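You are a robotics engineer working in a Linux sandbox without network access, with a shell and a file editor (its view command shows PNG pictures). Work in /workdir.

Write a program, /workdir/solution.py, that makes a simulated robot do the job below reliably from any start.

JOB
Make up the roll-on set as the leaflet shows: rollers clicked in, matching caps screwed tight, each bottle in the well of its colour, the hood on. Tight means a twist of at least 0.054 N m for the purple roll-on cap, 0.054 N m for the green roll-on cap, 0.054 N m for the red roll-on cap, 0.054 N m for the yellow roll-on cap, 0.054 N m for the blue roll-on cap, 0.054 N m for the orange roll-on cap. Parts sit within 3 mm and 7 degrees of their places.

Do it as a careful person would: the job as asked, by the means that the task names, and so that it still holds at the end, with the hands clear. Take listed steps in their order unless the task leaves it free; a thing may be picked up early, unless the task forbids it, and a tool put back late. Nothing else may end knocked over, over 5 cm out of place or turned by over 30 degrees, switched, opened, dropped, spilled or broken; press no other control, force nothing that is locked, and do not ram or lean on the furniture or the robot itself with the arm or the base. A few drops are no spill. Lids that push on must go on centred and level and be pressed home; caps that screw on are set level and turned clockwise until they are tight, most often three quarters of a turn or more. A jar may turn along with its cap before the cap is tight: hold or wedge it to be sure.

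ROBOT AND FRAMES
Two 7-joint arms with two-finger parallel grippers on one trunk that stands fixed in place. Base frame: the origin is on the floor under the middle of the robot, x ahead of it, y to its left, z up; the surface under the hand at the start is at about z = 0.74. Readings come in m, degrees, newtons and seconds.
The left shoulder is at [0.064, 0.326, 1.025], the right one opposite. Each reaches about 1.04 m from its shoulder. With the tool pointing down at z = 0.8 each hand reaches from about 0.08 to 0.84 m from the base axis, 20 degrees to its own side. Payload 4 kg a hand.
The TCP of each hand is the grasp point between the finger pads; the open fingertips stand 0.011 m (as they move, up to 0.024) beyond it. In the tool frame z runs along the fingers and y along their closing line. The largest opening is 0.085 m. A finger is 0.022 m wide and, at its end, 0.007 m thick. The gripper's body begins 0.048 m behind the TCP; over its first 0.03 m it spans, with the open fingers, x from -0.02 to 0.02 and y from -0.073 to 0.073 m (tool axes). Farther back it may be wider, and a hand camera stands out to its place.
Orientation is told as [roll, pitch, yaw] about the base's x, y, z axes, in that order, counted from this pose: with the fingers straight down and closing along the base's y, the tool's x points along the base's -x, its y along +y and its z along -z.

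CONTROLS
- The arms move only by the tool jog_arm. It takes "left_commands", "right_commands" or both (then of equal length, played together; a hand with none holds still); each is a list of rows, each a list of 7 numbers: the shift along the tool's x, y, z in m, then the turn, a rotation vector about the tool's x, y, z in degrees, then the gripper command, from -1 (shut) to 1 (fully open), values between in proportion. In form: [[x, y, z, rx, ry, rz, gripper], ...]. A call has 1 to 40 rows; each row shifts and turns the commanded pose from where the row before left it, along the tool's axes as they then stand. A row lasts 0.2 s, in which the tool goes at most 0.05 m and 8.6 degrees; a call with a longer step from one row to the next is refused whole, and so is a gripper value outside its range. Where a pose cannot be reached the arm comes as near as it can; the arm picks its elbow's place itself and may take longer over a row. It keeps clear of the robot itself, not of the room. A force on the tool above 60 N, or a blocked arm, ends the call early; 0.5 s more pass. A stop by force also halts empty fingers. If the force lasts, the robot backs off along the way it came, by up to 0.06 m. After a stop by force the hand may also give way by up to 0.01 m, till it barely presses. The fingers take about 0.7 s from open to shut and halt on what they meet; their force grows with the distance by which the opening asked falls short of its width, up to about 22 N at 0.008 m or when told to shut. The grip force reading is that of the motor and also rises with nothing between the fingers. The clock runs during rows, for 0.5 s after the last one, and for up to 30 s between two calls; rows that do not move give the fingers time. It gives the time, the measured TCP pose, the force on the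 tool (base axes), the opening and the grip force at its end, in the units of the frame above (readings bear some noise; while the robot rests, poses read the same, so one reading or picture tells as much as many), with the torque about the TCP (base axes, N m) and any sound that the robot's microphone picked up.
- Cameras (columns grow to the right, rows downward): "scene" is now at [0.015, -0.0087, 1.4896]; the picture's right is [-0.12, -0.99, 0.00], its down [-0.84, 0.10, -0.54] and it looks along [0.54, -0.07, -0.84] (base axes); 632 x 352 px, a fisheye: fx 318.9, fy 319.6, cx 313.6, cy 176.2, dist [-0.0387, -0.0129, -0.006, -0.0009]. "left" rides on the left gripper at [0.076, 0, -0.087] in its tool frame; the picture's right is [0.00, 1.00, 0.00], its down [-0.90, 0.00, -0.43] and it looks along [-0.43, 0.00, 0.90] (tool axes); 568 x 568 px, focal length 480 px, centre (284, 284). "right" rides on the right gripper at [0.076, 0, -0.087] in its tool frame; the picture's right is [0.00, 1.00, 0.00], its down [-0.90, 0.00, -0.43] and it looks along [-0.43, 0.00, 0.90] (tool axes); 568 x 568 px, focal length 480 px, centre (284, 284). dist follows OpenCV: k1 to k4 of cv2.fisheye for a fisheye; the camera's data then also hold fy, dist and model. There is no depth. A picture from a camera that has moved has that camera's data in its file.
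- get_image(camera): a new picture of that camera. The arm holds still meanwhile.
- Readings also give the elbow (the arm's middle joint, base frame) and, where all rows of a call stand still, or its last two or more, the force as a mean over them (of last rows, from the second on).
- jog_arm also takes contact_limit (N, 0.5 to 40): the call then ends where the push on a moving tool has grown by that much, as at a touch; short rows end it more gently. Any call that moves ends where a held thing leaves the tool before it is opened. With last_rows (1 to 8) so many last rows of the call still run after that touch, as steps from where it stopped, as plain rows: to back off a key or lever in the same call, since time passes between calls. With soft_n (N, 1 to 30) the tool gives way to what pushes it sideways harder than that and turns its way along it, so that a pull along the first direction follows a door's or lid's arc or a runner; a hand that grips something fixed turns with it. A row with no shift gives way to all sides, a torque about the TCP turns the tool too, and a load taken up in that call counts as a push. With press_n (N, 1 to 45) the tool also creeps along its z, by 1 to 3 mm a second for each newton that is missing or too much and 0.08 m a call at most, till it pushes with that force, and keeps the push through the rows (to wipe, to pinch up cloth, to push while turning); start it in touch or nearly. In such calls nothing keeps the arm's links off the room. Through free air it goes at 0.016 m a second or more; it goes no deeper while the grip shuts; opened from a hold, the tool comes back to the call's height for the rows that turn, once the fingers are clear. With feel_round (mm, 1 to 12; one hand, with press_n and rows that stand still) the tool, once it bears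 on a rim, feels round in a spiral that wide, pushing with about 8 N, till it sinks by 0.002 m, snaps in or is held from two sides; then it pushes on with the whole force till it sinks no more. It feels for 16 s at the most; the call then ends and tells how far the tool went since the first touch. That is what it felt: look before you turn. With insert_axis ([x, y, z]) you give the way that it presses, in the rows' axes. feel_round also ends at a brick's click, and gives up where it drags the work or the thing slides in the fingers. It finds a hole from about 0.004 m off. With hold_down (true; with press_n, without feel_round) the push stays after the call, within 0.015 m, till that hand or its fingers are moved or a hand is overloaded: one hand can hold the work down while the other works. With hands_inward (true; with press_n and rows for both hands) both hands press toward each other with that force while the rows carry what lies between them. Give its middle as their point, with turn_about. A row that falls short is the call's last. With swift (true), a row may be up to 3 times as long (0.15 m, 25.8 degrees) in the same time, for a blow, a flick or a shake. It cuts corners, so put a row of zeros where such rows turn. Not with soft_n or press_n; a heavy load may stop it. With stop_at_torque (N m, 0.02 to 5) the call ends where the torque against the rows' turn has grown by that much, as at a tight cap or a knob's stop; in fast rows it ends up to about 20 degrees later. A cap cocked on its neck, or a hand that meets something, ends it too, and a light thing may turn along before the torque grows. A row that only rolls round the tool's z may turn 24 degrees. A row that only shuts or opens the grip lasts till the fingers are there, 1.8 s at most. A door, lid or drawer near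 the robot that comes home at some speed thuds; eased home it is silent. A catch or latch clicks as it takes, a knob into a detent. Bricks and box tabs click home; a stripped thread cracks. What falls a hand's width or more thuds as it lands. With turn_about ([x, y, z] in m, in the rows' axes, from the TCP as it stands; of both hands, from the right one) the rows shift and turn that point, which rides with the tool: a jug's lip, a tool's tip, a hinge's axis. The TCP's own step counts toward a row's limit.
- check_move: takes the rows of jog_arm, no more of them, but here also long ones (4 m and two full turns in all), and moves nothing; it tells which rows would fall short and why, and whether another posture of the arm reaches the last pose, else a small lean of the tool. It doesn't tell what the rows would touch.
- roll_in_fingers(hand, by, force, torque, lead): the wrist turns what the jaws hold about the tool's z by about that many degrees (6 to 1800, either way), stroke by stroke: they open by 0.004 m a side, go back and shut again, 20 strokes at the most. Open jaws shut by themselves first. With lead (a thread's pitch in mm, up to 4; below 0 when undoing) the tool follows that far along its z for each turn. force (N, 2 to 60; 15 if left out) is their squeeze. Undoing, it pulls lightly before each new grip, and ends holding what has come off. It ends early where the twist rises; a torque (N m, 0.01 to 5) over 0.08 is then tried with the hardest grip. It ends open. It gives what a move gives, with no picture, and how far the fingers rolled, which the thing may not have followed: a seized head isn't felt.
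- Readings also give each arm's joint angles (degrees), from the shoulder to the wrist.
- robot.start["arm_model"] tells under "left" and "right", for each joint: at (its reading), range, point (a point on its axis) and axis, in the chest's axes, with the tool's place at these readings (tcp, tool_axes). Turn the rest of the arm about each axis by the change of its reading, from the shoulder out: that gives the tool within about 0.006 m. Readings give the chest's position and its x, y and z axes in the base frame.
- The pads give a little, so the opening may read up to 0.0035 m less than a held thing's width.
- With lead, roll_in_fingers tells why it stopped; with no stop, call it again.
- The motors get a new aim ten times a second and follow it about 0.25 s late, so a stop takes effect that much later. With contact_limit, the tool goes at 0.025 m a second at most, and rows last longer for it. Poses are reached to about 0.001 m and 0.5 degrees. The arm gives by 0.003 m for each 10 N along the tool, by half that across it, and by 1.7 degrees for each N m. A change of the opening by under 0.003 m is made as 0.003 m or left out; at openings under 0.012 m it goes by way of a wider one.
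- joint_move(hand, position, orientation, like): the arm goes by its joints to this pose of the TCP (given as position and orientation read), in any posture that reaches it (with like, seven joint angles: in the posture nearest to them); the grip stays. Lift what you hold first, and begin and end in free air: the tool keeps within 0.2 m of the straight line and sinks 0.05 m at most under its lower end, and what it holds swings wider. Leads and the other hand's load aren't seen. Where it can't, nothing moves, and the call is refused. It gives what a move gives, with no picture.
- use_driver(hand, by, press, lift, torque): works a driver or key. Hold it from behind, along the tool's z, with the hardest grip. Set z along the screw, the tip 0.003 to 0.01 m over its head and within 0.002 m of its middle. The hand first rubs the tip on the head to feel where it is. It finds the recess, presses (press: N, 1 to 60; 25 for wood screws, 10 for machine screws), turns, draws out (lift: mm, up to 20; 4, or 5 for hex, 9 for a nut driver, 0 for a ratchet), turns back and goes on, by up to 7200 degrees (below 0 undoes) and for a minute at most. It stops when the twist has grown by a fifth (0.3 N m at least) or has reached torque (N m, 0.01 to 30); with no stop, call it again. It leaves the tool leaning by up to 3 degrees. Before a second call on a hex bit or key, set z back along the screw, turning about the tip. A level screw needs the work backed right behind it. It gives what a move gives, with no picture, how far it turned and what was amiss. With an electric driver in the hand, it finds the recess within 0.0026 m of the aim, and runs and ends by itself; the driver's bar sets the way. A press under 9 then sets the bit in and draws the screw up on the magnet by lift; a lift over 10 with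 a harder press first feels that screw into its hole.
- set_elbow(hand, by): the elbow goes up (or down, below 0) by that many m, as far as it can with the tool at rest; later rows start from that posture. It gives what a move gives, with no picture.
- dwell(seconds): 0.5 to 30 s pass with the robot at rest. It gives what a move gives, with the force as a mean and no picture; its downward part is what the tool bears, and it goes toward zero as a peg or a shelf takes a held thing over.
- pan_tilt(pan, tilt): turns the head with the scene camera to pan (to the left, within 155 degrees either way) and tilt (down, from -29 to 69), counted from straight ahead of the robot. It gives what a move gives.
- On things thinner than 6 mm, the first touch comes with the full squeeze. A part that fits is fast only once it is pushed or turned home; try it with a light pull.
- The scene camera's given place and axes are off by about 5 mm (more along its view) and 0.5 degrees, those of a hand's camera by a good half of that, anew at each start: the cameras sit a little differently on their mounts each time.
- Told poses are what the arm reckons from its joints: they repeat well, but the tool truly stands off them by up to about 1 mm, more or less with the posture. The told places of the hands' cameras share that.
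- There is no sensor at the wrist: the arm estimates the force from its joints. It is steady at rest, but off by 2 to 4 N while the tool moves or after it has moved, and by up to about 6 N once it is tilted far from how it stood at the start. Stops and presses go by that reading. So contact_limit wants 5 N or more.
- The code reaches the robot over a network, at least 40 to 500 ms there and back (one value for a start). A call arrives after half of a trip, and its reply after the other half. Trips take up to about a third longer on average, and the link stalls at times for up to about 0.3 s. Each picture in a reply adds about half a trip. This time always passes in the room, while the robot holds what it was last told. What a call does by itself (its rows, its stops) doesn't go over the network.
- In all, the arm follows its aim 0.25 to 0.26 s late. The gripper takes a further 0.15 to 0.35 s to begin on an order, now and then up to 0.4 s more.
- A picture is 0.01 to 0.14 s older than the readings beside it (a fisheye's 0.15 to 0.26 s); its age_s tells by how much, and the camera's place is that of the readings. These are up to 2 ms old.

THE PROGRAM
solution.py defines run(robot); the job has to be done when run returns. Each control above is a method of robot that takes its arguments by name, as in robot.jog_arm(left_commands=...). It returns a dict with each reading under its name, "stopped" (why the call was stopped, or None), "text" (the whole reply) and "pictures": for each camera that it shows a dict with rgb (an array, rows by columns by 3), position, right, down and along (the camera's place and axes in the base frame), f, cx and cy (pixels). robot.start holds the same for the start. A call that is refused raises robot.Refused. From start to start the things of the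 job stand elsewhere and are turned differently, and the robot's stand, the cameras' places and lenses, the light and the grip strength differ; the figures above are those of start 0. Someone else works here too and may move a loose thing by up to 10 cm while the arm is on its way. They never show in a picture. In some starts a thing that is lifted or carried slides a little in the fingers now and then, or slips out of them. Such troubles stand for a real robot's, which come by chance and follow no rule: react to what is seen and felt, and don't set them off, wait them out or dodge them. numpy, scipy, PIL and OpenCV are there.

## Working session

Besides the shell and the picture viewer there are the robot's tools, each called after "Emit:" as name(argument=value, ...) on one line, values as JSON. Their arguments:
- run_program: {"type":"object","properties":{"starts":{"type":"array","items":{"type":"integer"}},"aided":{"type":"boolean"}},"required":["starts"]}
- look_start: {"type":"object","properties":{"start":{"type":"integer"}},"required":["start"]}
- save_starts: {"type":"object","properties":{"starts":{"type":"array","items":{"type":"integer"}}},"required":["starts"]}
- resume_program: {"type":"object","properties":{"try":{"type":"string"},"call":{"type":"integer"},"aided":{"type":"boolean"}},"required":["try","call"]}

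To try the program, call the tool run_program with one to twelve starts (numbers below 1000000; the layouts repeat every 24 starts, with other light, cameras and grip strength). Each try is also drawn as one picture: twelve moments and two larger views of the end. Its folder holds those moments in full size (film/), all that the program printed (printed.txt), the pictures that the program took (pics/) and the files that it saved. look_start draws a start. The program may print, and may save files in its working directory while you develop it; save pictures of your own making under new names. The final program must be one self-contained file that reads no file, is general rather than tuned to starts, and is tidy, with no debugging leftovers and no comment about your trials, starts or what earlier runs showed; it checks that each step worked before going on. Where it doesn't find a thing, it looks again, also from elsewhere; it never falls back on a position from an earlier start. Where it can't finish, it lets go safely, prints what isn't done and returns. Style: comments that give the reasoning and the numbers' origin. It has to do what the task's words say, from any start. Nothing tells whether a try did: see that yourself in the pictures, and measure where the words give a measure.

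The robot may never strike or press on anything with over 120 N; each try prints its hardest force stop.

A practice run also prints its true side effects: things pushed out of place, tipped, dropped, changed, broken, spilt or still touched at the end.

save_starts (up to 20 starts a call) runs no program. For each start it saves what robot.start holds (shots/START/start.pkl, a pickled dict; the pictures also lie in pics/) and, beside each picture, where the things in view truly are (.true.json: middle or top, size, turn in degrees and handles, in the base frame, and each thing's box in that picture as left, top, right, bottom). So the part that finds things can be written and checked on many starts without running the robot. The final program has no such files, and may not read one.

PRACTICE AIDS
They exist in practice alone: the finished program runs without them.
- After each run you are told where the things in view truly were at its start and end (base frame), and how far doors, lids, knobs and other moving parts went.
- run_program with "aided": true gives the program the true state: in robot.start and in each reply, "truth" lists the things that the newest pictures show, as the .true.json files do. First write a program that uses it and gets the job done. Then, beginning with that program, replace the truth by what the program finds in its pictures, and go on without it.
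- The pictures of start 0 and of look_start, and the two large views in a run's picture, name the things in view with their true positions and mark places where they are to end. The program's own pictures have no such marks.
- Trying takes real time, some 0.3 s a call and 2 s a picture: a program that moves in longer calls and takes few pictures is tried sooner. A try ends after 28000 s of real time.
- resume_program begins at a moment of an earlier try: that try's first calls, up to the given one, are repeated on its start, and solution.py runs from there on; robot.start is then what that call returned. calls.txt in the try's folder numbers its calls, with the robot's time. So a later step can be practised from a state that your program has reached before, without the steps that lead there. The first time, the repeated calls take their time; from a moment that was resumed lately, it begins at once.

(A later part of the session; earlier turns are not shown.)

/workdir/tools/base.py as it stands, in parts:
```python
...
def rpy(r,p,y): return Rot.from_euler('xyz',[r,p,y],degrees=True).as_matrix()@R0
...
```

View /tmp/m.png

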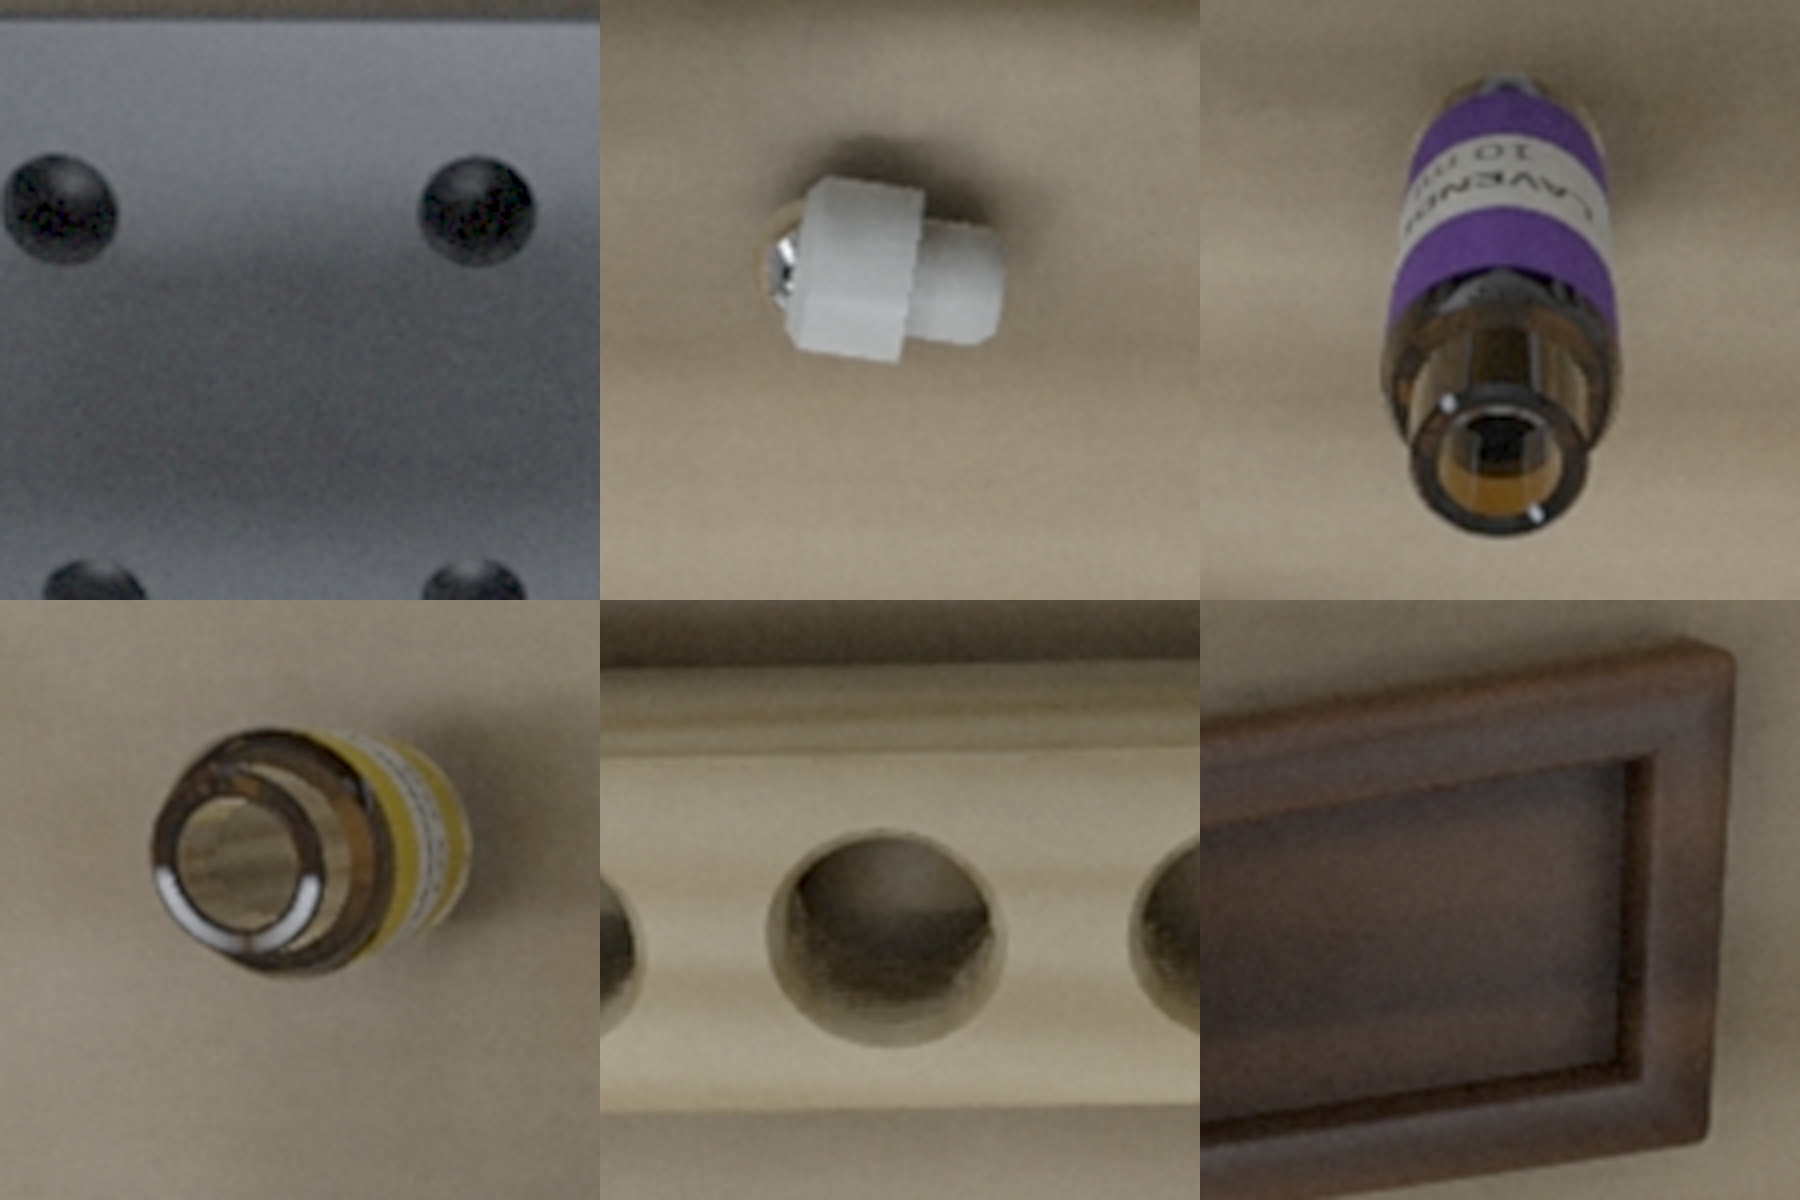

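```bash
cd /workdir; cat > tools/cal1.py <<'E'
import pickle,sys,numpy as np,glob,cv2
sys.path.insert(0,'tools')
from base import *
from scipy.optimize import least_squares
from scipy.ndimage import map_coordinates, gaussian_filter
np.set_printoptions(precision=3,suppress=True,linewidth=170)
def cam(p): return np.array(p['position']),np.array([p['right'],p['down'],p['along']]).T
def proj(c,C,X,f=480.4,k=0,cc=(283.5,283.5)):
    q=(X-c)@C; x=q[...,:2]/q[...,2:]; return x*(1+k*(x**2).sum(-1,keepdims=True))*f+cc
def back(c,C,uv,z):
    d=np.c_[(np.atleast_2d(uv)-283.5)/480.4,np.ones(len(np.atleast_2d(uv)))]@C.T
    return c+d*((z-c[2])/d[:,2:])
def hole(g,c,C,X):
    X=X.copy()
    a=np.linspace(0,2*np.pi,36,endpoint=False); U=np.c_[np.cos(a),np.sin(a),0*a]
    o=np.mgrid[-8:8.1:0.25,-8:8.1:0.25].reshape(2,-1).T/1000
    uv=proj(c,C,X+np.c_[o,0*o[:,0]]); v=map_coordinates(g,uv[:,::-1].T,order=1,mode='nearest').reshape(65,65)
    v=gaussian_filter(v,8); X[:2]+=o[np.argmin(v)]
    for it in range(3):
        rr=np.arange(2.5,7.5,0.05)/1000
        P=X+U[:,None]*rr[None,:,None]; uv=proj(c,C,P)
        v=map_coordinates(g,[uv[...,1],uv[...,0]],order=1,mode='nearest')
        d=gaussian_filter(v,(0,4),order=(0,1)); r=rr[np.argmax(d,1)]
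        s=least_squares(lambda x:(r-x[2]-U[:,:2]@x[:2])*1000,[0,0,0.005],loss='soft_l1',f_scale=0.1)
        X[:2]+=s.x[:2]
    return proj(c,C,X),s.x[2],np.median(abs(s.fun))
if __name__=='__main__':
  H0=np.array([[x,y,0.75] for x in (0.606,0.648) for y in (-0.256,-0.218,-0.179)])
  D=[]
  for f in sorted(glob.glob('runs/004_start0/c*.pkl'))[:14]:
    p,r,_=pickle.load(open(f,'rb')); c,C=cam(p)
    R=rpy(*r['right_orientation']); t=np.array(r['right_position'])
    g=np.log(p['rgb'].astype(float).mean(2)+10)
    o=[hole(g,c,C,X) for X in H0]
    D.append((c,C,t,R,np.array([x[0] for x in o])))
    print(f[-7:],np.array([x[1] for x in o])*1000,np.array([x[2] for x in o]))
  M=np.array([[0,-0.9026,-0.4305],[1,0,0],[0,-0.4305,0.9026]]);m=np.array([0.076,0,-0.087])
  for model in 'AB':
   for intr in (0,1):
    def res(x):
        out=[]
        H=H0+np.c_[x[6:18].reshape(6,2),np.full(6,x[18])]/1000
        for c,C,t,R,uv in D:
            if model=='B': c=t+R@m; C=R@M
            Rt=C@M.T
            out.append(proj(c+Rt@x[:3]/1000,Rt@Rot.from_rotvec(np.radians(x[3:6])).as_matrix()@M,H,480.4+x[19]*intr,x[20]*intr,283.5+x[21:23]*intr)-uv)
        return np.array(out).ravel()
    s=least_squares(res,np.zeros(23)); print(model,intr,'rms',np.sqrt(np.mean(s.fun**2)),s.x[:6],s.x[18:]); print(s.fun.reshape(-1,6,2).mean(1).T)
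    print((H0[:,:2]*1000+s.x[6:18].reshape(6,2)).T)
E
python3 tools/cal1.py
```

```text
c00.pkl [5.255 5.219 5.237 5.215 5.297 5.253] [0.058 0.08  0.063 0.064 0.057 0.095]
c01.pkl [5.164 4.535 3.95  5.126 5.193 4.587] [0.064 0.405 1.137 0.076 0.049 0.844]
c02.pkl [5.151 5.207 5.257 5.132 5.214 5.234] [0.096 0.1   0.058 0.065 0.059 0.079]
c03.pkl [5.269 5.279 5.272 5.268 5.236 5.171] [0.053 0.09  0.073 0.067 0.069 0.075]
c04.pkl [5.283 5.266 5.215 5.202 5.248 5.21 ] [0.05  0.087 0.064 0.09  0.058 0.072]
c05.pkl [5.254 5.245 5.226 5.299 5.27  5.227] [0.053 0.062 0.074 0.048 0.063 0.065]
c06.pkl [5.143 5.145 5.138 5.215 5.224 5.253] [0.055 0.058 0.064 0.043 0.079 0.053]
c07.pkl [5.245 5.279 4.211 4.175 4.385 4.689] [0.058 0.063 0.387 0.96  0.996 1.076]
c08.pkl [5.185 5.243 5.28  5.226 5.261 5.235] [0.098 0.062 0.08  0.074 0.062 0.054]
c09.pkl [5.267 5.224 5.291 5.259 5.367 5.281] [0.085 0.076 0.067 0.072 1.067 0.057]
c10.pkl [4.721 4.228 4.462 4.816 3.417 3.715] [0.218 1.045 0.987 0.131 0.586 0.801]
c11.pkl [5.327 5.356 5.274 5.369 5.408 5.395] [0.071 0.057 0.076 0.065 0.051 0.035]
c12.pkl [5.151 5.138 5.188 5.216 5.251 5.262] [0.046 0.043 0.06  0.066 0.058 0.066]
c13.pkl [5.234 5.272 5.257 5.184 5.232 5.213] [0.068 0.026 0.057 0.075 0.073 0.083]
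A 0 rms 2.1397159135513526 [ 0.913  1.787 -4.418 -0.322  0.288  0.046] [4.466 0.    0.    0.    0.   ]
[[-1.037  2.449 -1.741 -0.252  0.259  0.188 -0.062  0.077 -1.747  1.578  0.942  0.029 -0.871  0.283]
 [-0.478  0.419  1.326  1.626  0.735 -0.775  1.27  -4.142  0.666  0.504 -0.906 -0.378  1.084 -0.576]]
[[ 602.906  602.947  602.862  644.892  644.528  644.648]
 [-253.545 -215.151 -176.771 -253.882 -215.267 -177.1  ]]
A 1 rms 2.041002507003248 [ 2.017  1.53  -6.488  0.389  3.55   0.317] [  4.975   5.864  -0.006  -7.16  -28.714]
[[-1.028  2.273 -1.723 -0.306  0.037  0.241 -0.169  0.067 -1.402  1.806  0.717  0.181 -0.919  0.227]
 [-0.562  0.381  1.263  1.357  0.742 -0.606  1.313 -3.218  0.412  0.213 -1.195 -0.194  0.321 -0.229]]
[[ 602.884  602.903  602.766  644.95   644.582  644.716]
 [-253.451 -215.189 -176.862 -253.985 -215.281 -176.947]]
B 0 rms 2.103010999045732 [ 0.331  1.836 -4.181 -0.277  0.476  0.019] [4.353 0.    0.    0.    0.   ]
[[-0.493  1.948 -1.441 -0.48   0.533  0.053  0.106 -0.246 -1.639  1.361  0.94   0.015 -0.302 -0.264]
 [-0.732  0.569  1.693  1.65   0.305 -0.337  1.082 -4.009  0.72   0.893 -1.251 -0.724  1.127 -0.609]]
[[ 603.437  603.434  603.306  645.335  644.921  644.991]
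 [-253.219 -214.891 -176.586 -253.5   -214.945 -176.845]]
B 1 rms 2.0020011407669047 [ 0.96   1.599 -4.854  0.436  3.782  0.291] [  4.856   2.732  -0.004  -7.106 -29.259]
[[-0.487  1.783 -1.422 -0.535  0.306  0.097 -0.001 -0.256 -1.308  1.614  0.713  0.172 -0.35  -0.325]
 [-0.814  0.525  1.611  1.367  0.302 -0.176  1.065 -3.099  0.447  0.585 -1.456 -0.461  0.37  -0.267]]
[[ 603.417  603.391  603.211  645.395  644.98   645.064]
 [-253.127 -214.928 -176.672 -253.604 -214.961 -176.692]]
```

```bash
cd /workdir; sed -i 's/H0=np.array(\[\[x,y,0.75\] for x in (0.606,0.648) for y in (-0.256,-0.218,-0.179)\])/H0=np.array([[x,y,0.753] for x in (0.603,0.645) for y in (-0.253,-0.215,-0.177)])/; s/-8:8.1:0.25,-8:8.1:0.25/-12:12.1:0.25,-12:12.1:0.25/; s/reshape(65,65)/reshape(97,97)/; s/v=gaussian_filter(v,8)/v=gaussian_filter(v,12)/' tools/cal1.py; python3 tools/cal1.py
```

```text
c00.pkl [5.187 5.145 5.17  5.145 5.228 5.183] [0.06  0.098 0.074 0.06  0.051 0.084]
c01.pkl [5.099 5.135 5.162 5.065 5.121 5.219] [0.049 0.071 0.05  0.065 0.07  0.036]
c02.pkl [5.103 5.144 5.195 5.068 5.148 5.168] [0.102 0.1   0.05  0.065 0.053 0.075]
c03.pkl [5.203 5.211 5.203 5.201 5.174 5.189] [0.053 0.088 0.064 0.055 0.065 0.063]
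c04.pkl [5.217 5.202 5.146 5.134 5.182 5.143] [0.035 0.096 0.053 0.089 0.062 0.054]
c05.pkl [5.184 5.168 5.148 5.23  5.203 5.15 ] [0.055 0.07  0.077 0.035 0.053 0.052]
c06.pkl [5.072 5.079 5.073 5.151 5.16  5.184] [0.073 0.06  0.079 0.048 0.064 0.035]
c07.pkl [5.173 5.205 5.226 5.198 5.146 5.223] [0.031 0.049 0.071 0.039 0.051 0.033]
c08.pkl [5.11  5.176 5.207 5.164 5.195 5.167] [0.098 0.07  0.094 0.068 0.056 0.05 ]
c09.pkl [5.206 5.166 5.218 5.186 5.191 5.215] [0.094 0.078 0.072 0.075 0.055 0.068]
c10.pkl [5.013 5.027 5.001 4.946 4.919 4.916] [0.078 0.074 0.058 0.055 0.063 0.086]
c11.pkl [5.23  5.262 5.179 5.27  5.303 5.296] [0.066 0.06  0.07  0.063 0.038 0.046]
c12.pkl [5.087 5.07  5.126 5.147 5.182 5.196] [0.037 0.031 0.03  0.054 0.066 0.058]
c13.pkl [5.171 5.198 5.192 5.118 5.176 5.137] [0.075 0.04  0.045 0.079 0.075 0.075]
A 0 rms 0.195543551045576 [ 2.177  1.857 -0.935 -0.132 -0.269 -0.179] [0.977 0.    0.    0.    0.   ]
[[ 0.03   0.078 -0.165  0.139 -0.133  0.09  -0.015  0.324  0.059 -0.118  0.099  0.025 -0.469  0.057]
 [ 0.251 -0.073  0.096  0.114  0.116 -0.316  0.276  0.204 -0.261 -0.063 -0.16  -0.234  0.125 -0.067]]
[[ 603.351  603.421  603.475  645.393  645.452  645.535]
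 [-253.083 -215.075 -177.043 -253.148 -215.142 -177.116]]
A 1 rms 0.18842743067897413 [ 1.639  1.872  0.596 -0.121 -0.233 -0.174] [ 0.966 -3.166 -0.003 -0.084 -0.664]
[[ 0.031  0.091 -0.16   0.138 -0.14   0.077 -0.016  0.323  0.029 -0.082  0.097  0.028 -0.47   0.055]
 [ 0.254 -0.083  0.075  0.093  0.096 -0.322  0.223  0.182 -0.274 -0.076 -0.078 -0.148  0.129 -0.07 ]]
[[ 603.357  603.428  603.481  645.397  645.455  645.541]
 [-253.083 -215.075 -177.043 -253.143 -215.142 -177.122]]
B 0 rms 0.29472086250316987 [ 1.599  1.885 -0.721 -0.091 -0.08  -0.211] [0.869 0.    0.    0.    0.   ]
[[ 0.582 -0.429  0.135 -0.089  0.148 -0.05   0.152  0.005  0.16  -0.337  0.092  0.023  0.108 -0.502]
 [-0.009  0.082  0.465  0.136 -0.316  0.133  0.083  0.341 -0.201  0.323 -0.506 -0.588  0.173 -0.107]]
[[ 603.883  603.907  603.915  645.836  645.841  645.874]
 [-252.761 -214.818 -176.859 -252.768 -214.819 -176.859]]
B 1 rms 0.2782280795235634 [ 0.624  1.919  2.114 -0.097  0.002 -0.214] [ 0.845 -6.082 -0.001  0.107 -1.374]
[[ 0.581 -0.404  0.146 -0.089  0.141 -0.073  0.154  0.002  0.105 -0.29   0.094  0.025  0.108 -0.501]
 [-0.002  0.065  0.429  0.105 -0.349  0.118 -0.031  0.298 -0.229  0.293 -0.339 -0.43   0.193 -0.121]]
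[[ 603.889  603.914  603.923  645.843  645.85   645.882]
 [-252.766 -214.818 -176.855 -252.763 -214.82  -176.867]]
```

```bash
cd /workdir; cat > tools/meas.py <<'E'
import pickle,sys,numpy as np,glob,cv2
sys.path.insert(0,'/workdir/tools')
from base import *
from cal1 import proj,back,cam
M=np.array([[0,-0.9026,-0.4305],[1,0,0],[0,-0.4305,0.9026]])
def load(f,x=np.array([2.177,1.857,-0.935,-0.132,-0.269,-0.179])):
    p,r,_=pickle.load(open(f,'rb')); c,C=cam(p); Rt=C@M.T
    return p['rgb'],c+Rt@x[:3]/1000,Rt@Rot.from_rotvec(np.radians(x[3:6])).as_matrix()@M
def ortho(v,o,ex,ey,hw,hh,res,gam=0.6,grid=10):
    im,c,C=v
    xs=np.arange(-hw,hw,res)/1000; ys=np.arange(-hh,hh,res)/1000
    X=np.array(o)+xs[None,:,None]*np.array(ex)+ys[:,None,None]*np.array(ey)
    uv=proj(c,C,X).astype(np.float32)
    out=cv2.remap(im[:,:,::-1],uv[...,0],uv[...,1],cv2.INTER_CUBIC); out=np.clip((out/255.)**gam*255,0,255).astype(np.uint8).copy()
    for k in range(-int(hw//grid)*grid,int(hw)+1,grid):
        u=int(round((k+hw)/res)); cv2.line(out,(u,0),(u,8),(0,255,255)); cv2.putText(out,str(k),(u-8,20),0,0.35,(0,255,255))
    for k in range(-int(hh//grid)*grid,int(hh)+1,grid):
        u=int(round((k+hh)/res)); cv2.line(out,(0,u),(8,u),(0,255,255)); cv2.putText(out,str(k),(10,u+4),0,0.35,(0,255,255))
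    for a in range(-int(hw//grid)*grid,int(hw)+1,grid):
      for k in range(-int(hh//grid)*grid,int(hh)+1,grid):
        cv2.circle(out,(int(round((a+hw)/res)),int(round((k+hh)/res))),1,(0,255,255),-1)
    return out
def ax(yaw):
    a=np.radians(yaw); return np.array([np.cos(a),np.sin(a),0]),np.array([np.sin(a),-np.cos(a),0])
E
python3 - <<'E'
import sys; sys.path.insert(0,'tools')
from meas import *
o=[]
o.append(ortho(load('runs/003_start0/plinth.pkl'),[0.635,0.033,0.754],*ax(-80),125,40,0.125))
o.append(ortho(load('runs/003_start0/hood.pkl'),[0.635,0.033,0.754],*ax(-80),125,40,0.125))
o.append(ortho(load('runs/004_start0/c15.pkl'),[0.381,-0.014,0.77],*ax(92),125,35,0.125))
cv2.imwrite('/tmp/m.png',np.vstack(o))
E
```

```text
(no output)
```

View /tmp/m.png

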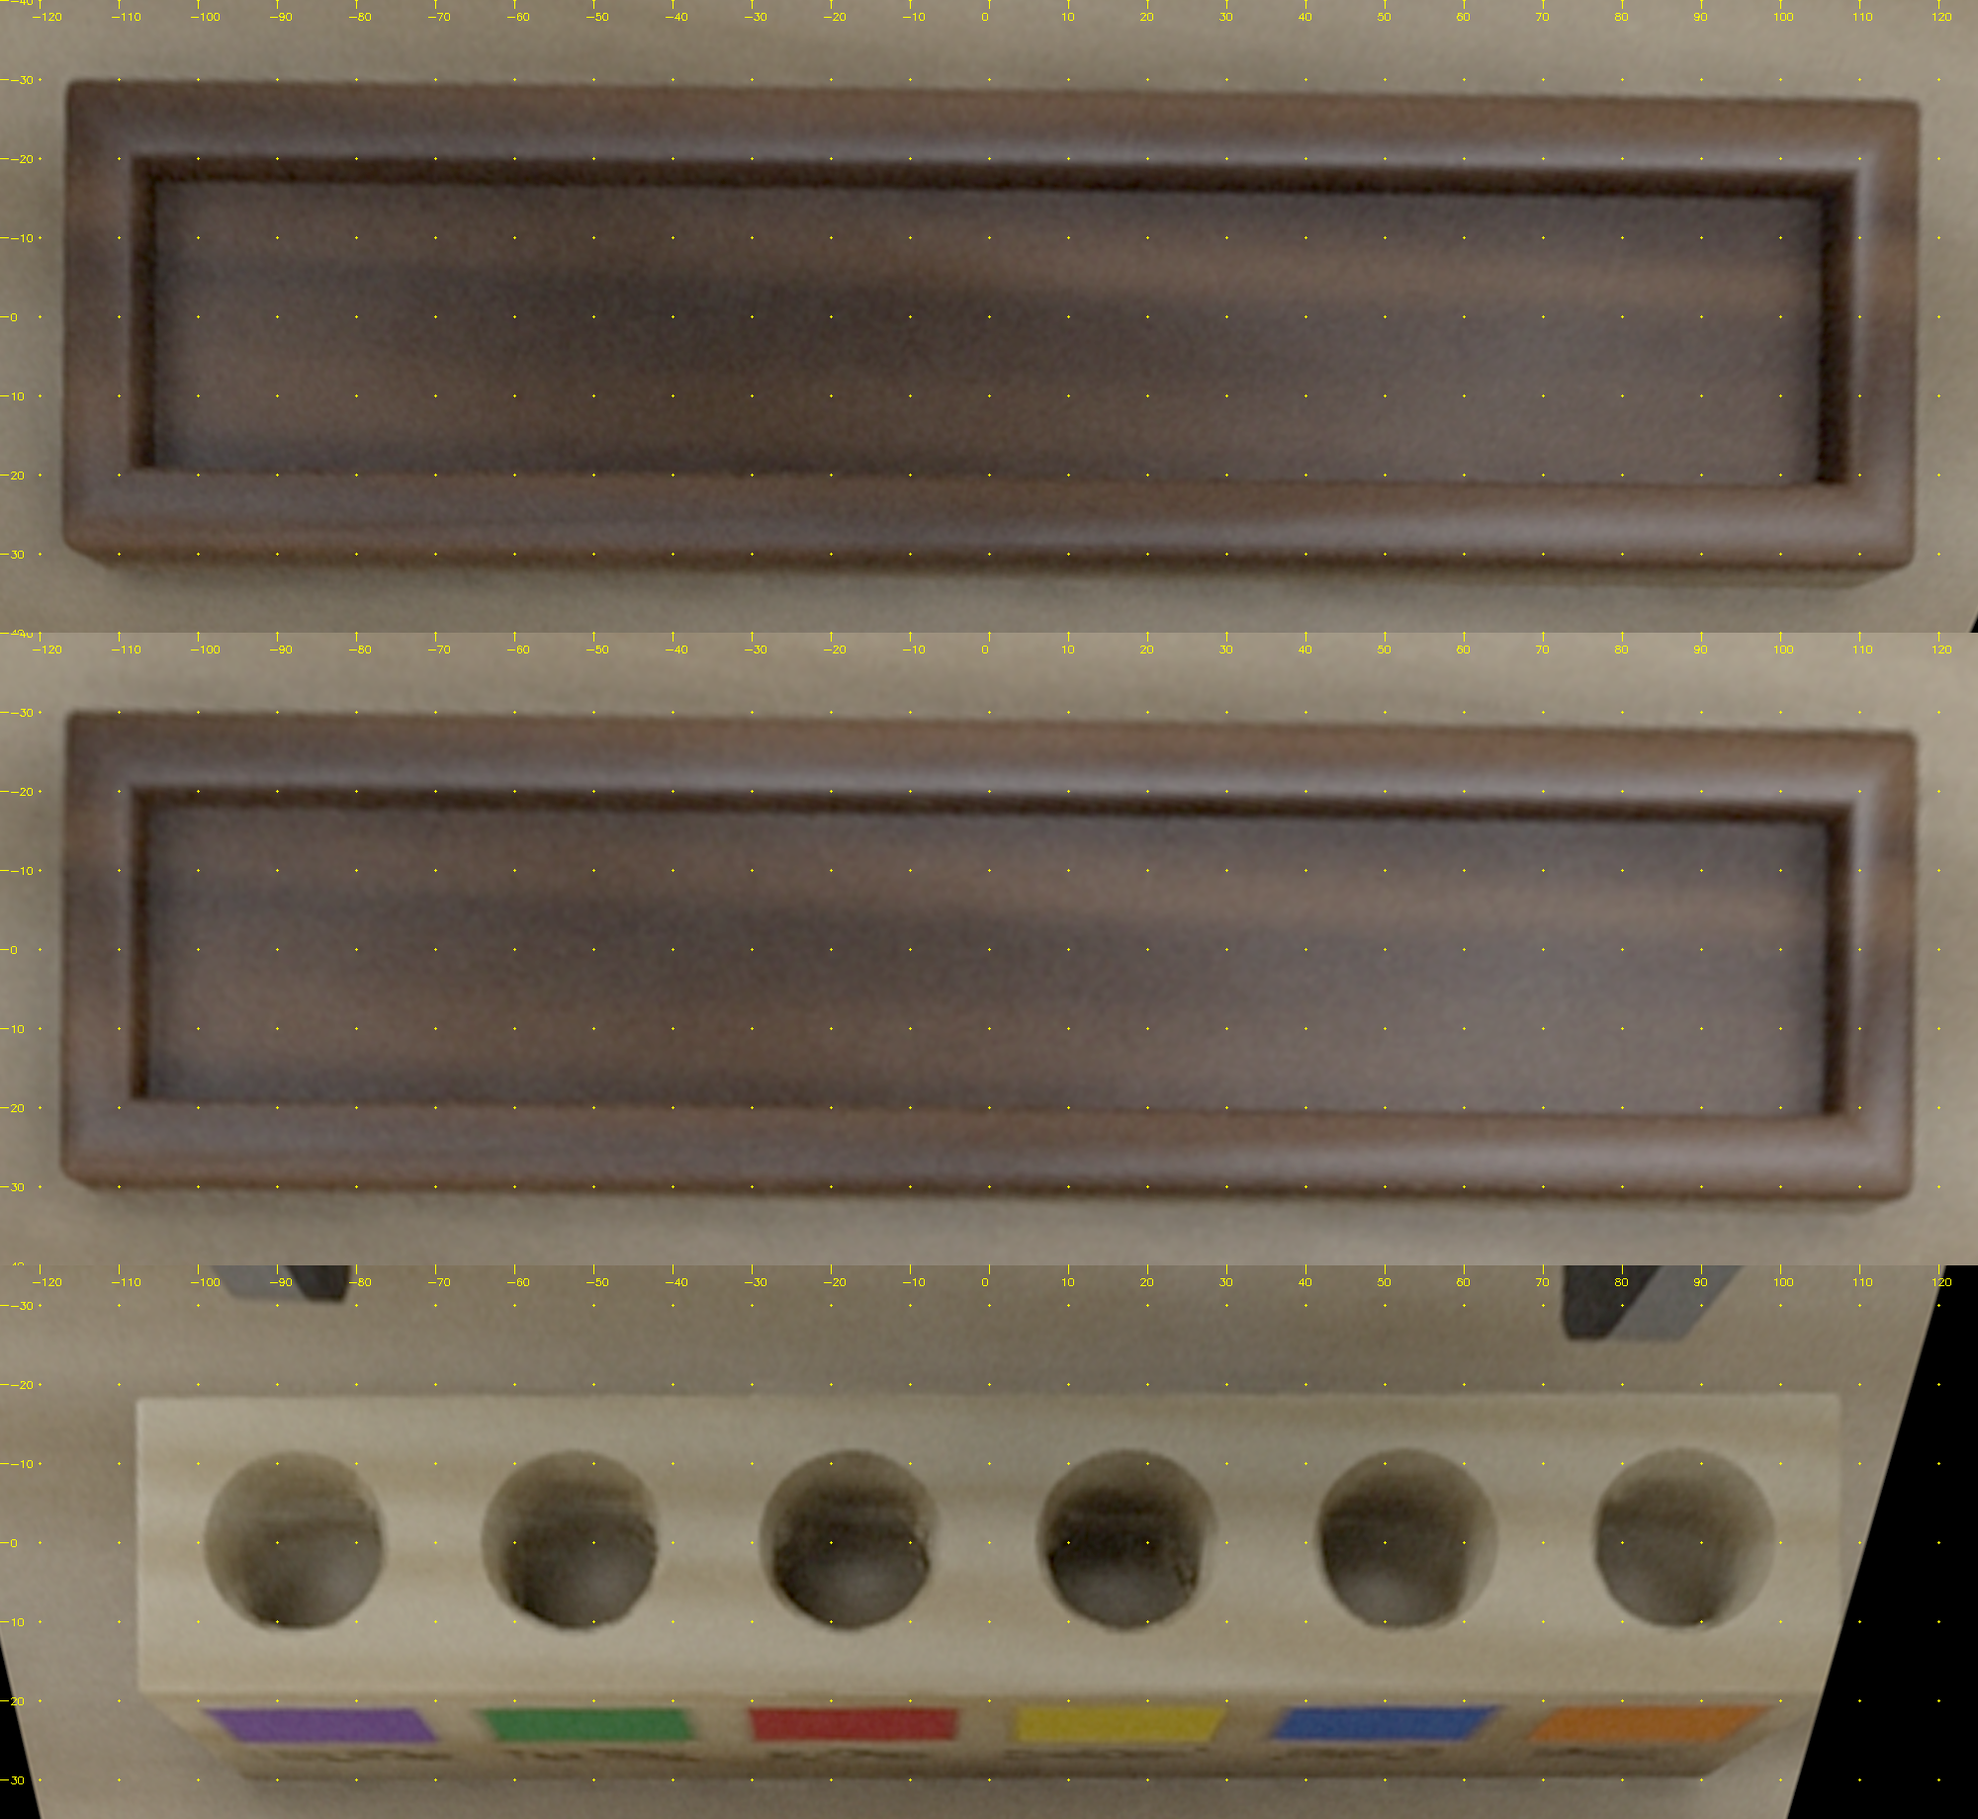

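```bash
cd /workdir; python3 - <<'E'
import sys; sys.path.insert(0,'tools')
from meas import *
def facing(v,X,axis,hw,hh,res,grid=5):
    d=np.array(X)-v[1]; d/=np.linalg.norm(d); axis=np.array(axis,float); ey=np.cross(d,axis); ey/=np.linalg.norm(ey)
    return ortho(v,X,axis,ey,hw,hh,res,0.7,grid)
a=facing(load('runs/003_start0/roller.pkl'),[0.3905,-0.17,0.7465],ax(96)[0],16,16,0.05)
b=facing(load('runs/003_start0/cap.pkl'),[0.3905,-0.17,0.7465],ax(96)[0],16,16,0.05)
c=facing(load('runs/004_start0/g060.pkl'),[0.457,-0.225,0.75],ax(-21)[0],16,16,0.05)
d=facing(load('runs/003_start0/block.pkl'),[0.491,0.045,0.771],[0,0,1],40,16,0.0625)
e=ortho(load('runs/003_start0/plinth.pkl'),[0.559,-0.008,0.802],*ax(0),16,12.8,0.05,grid=5)
e=np.vstack([e,np.zeros((d.shape[0]-e.shape[0],e.shape[1],3),np.uint8)])
cv2.imwrite('/tmp/m.png',np.vstack([np.hstack([a,b,c]),np.hstack([d,e])]))
E
```

```text
Traceback (most recent call last):
  File "<stdin>", line 8, in <module>
  File "/workdir/tools/meas.py", line 7, in load
    p,r,_=pickle.load(open(f,'rb')); c,C=cam(p); Rt=C@M.T
                      ~~~~^^^^^^^^
FileNotFoundError: [Errno 2] No such file or directory: 'runs/004_start0/g060.pkl'
```

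View /tmp/m.png

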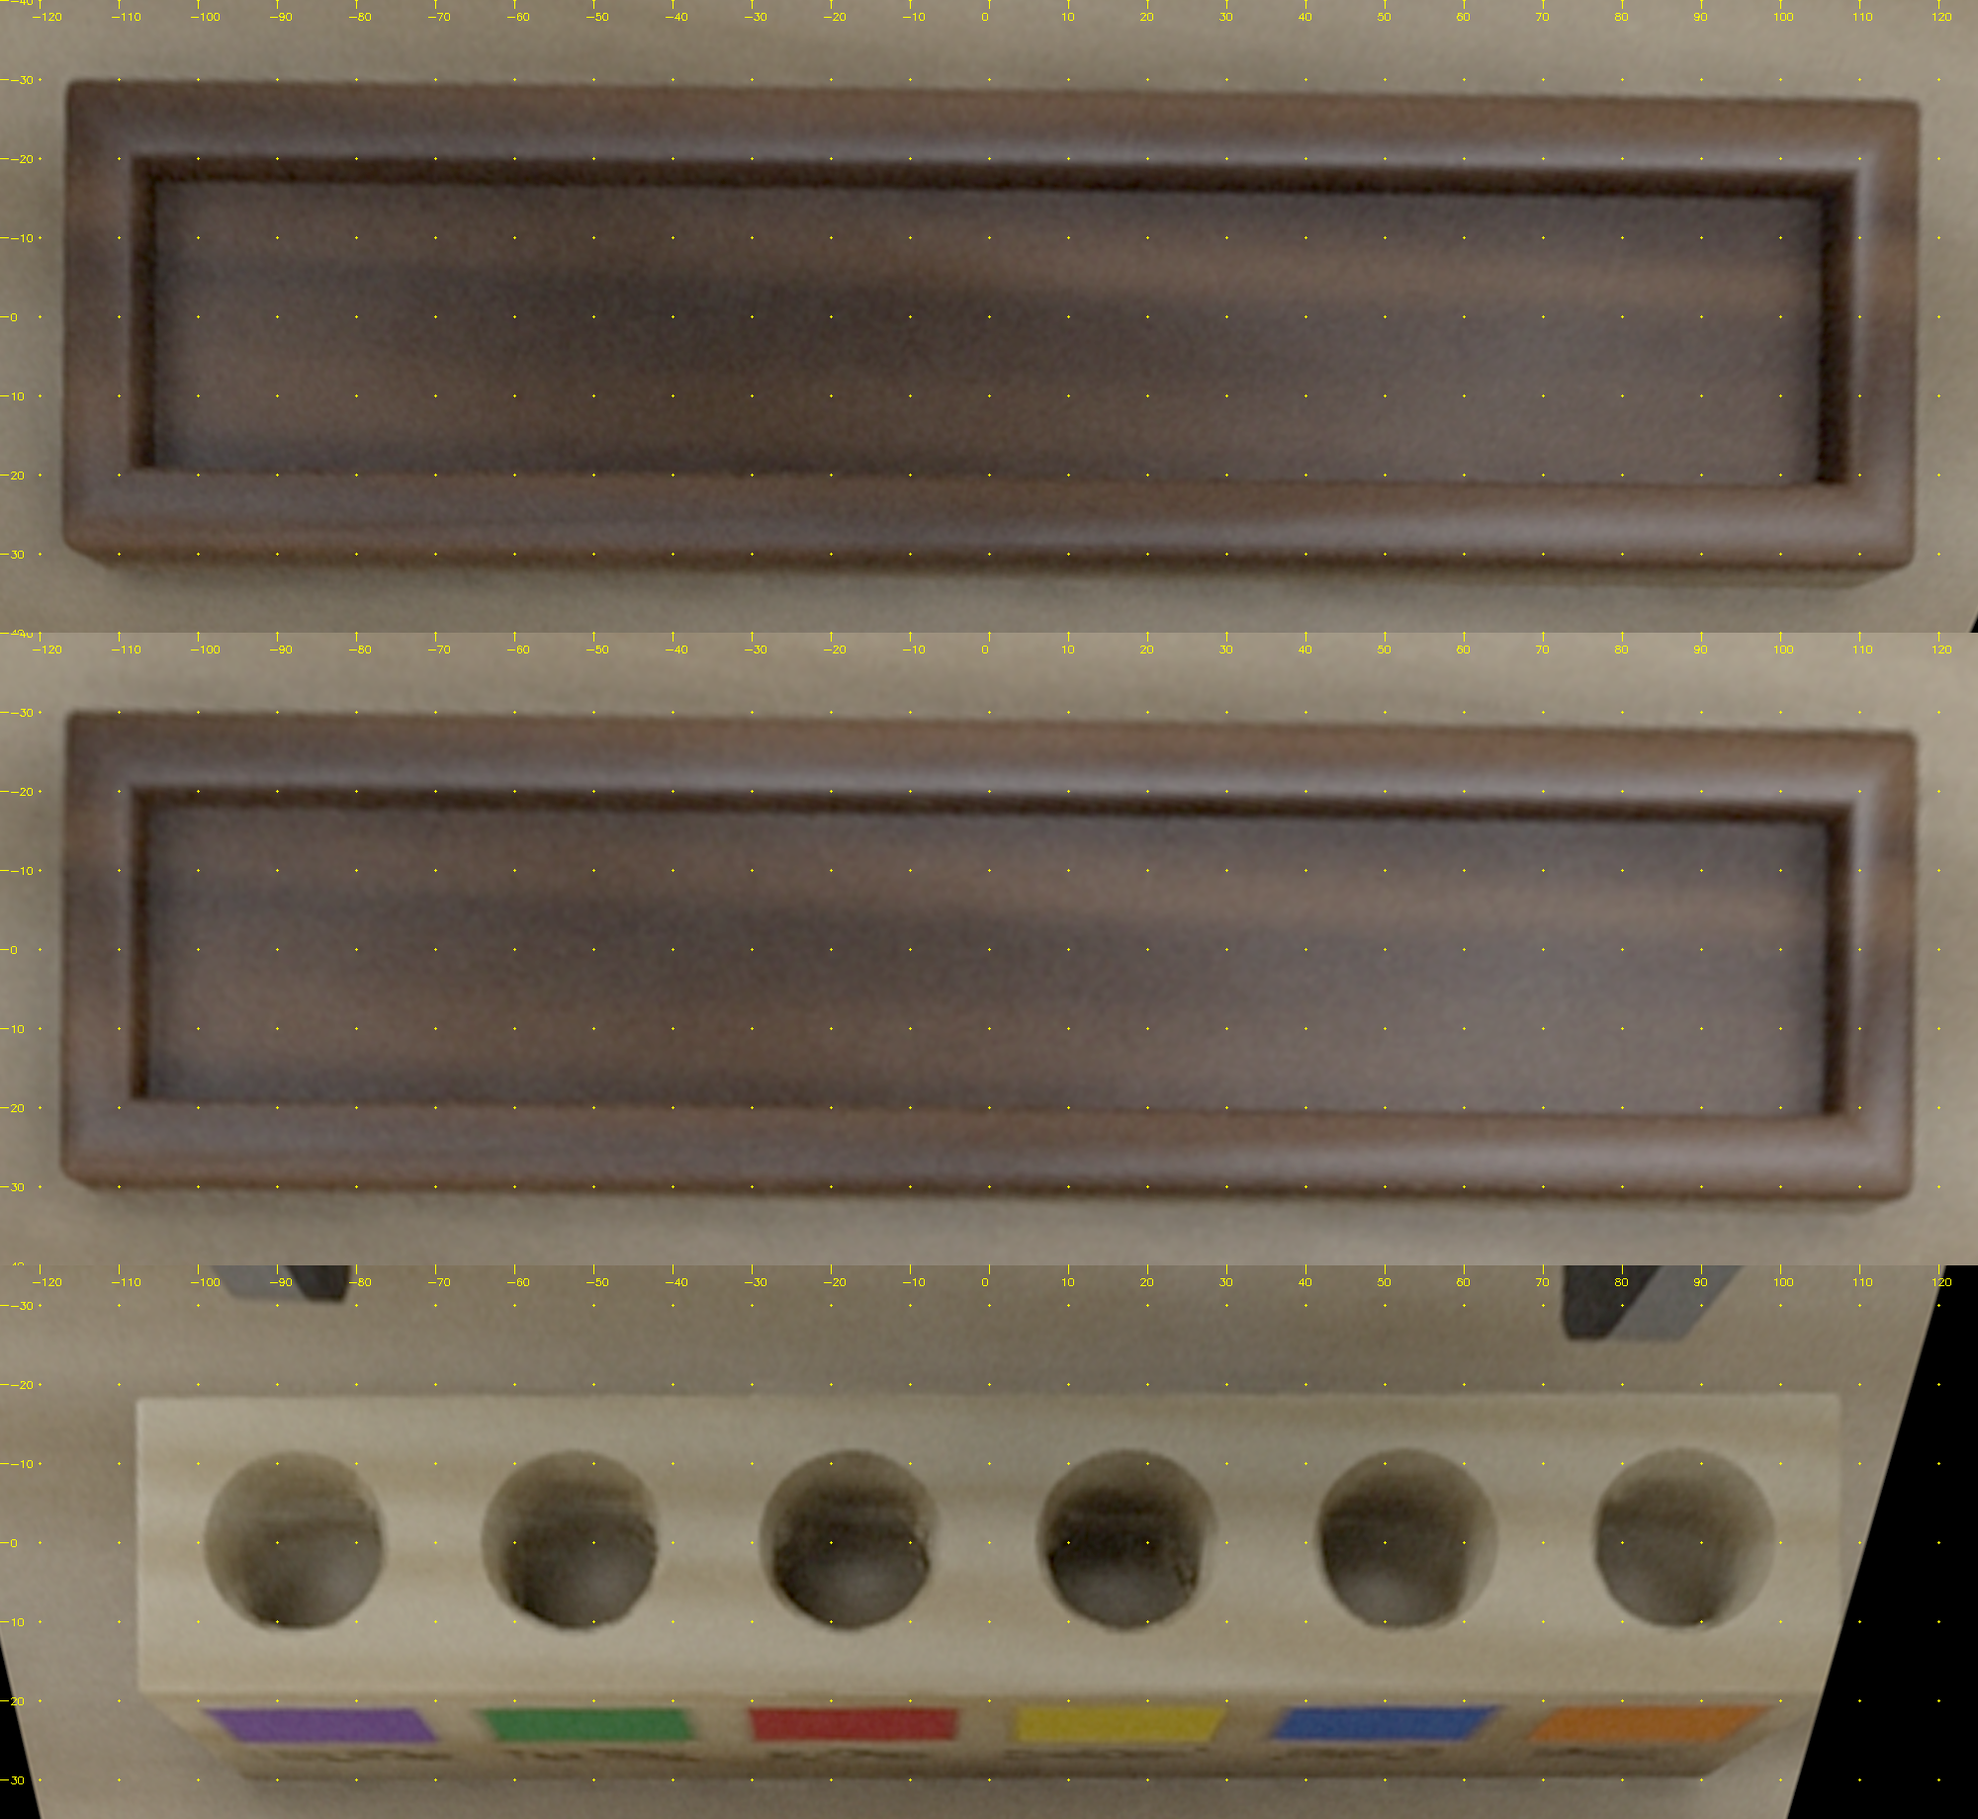

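```bash
cd /workdir; cat >> tools/meas.py <<'E'
def facing(v,X,axis,hw,hh,res,grid=5):
    d=np.array(X)-v[1]; d/=np.linalg.norm(d); axis=np.array(axis,float); ey=np.cross(d,axis); ey/=np.linalg.norm(ey)
    return ortho(v,X,axis,ey,hw,hh,res,0.7,grid)
E
python3 - <<'E'
import sys; sys.path.insert(0,'tools')
from meas import *
a=facing(load('runs/003_start0/roller.pkl'),[0.3905,-0.17,0.7465],ax(96)[0],16,16,0.0625)
b=facing(load('runs/003_start0/cap.pkl'),[0.3905,-0.17,0.7465],ax(96)[0],16,16,0.0625)
c=facing(load('runs/004_start0/g60.pkl'),[0.457,-0.225,0.75],ax(-21)[0],16,16,0.0625)
d=facing(load('runs/003_start0/block.pkl'),[0.491,0.045,0.771],[0,0,1],41,16,0.0800)
e=ortho(load('runs/003_start0/plinth.pkl'),[0.559,-0.008,0.802],*ax(0),16,12.5,0.0625,grid=5)
cv2.imwrite('/tmp/m.png',np.vstack([np.hstack([a,b,c]),np.hstack([d,e])[:,:1536]]))
E
```

```text
(no output)
```

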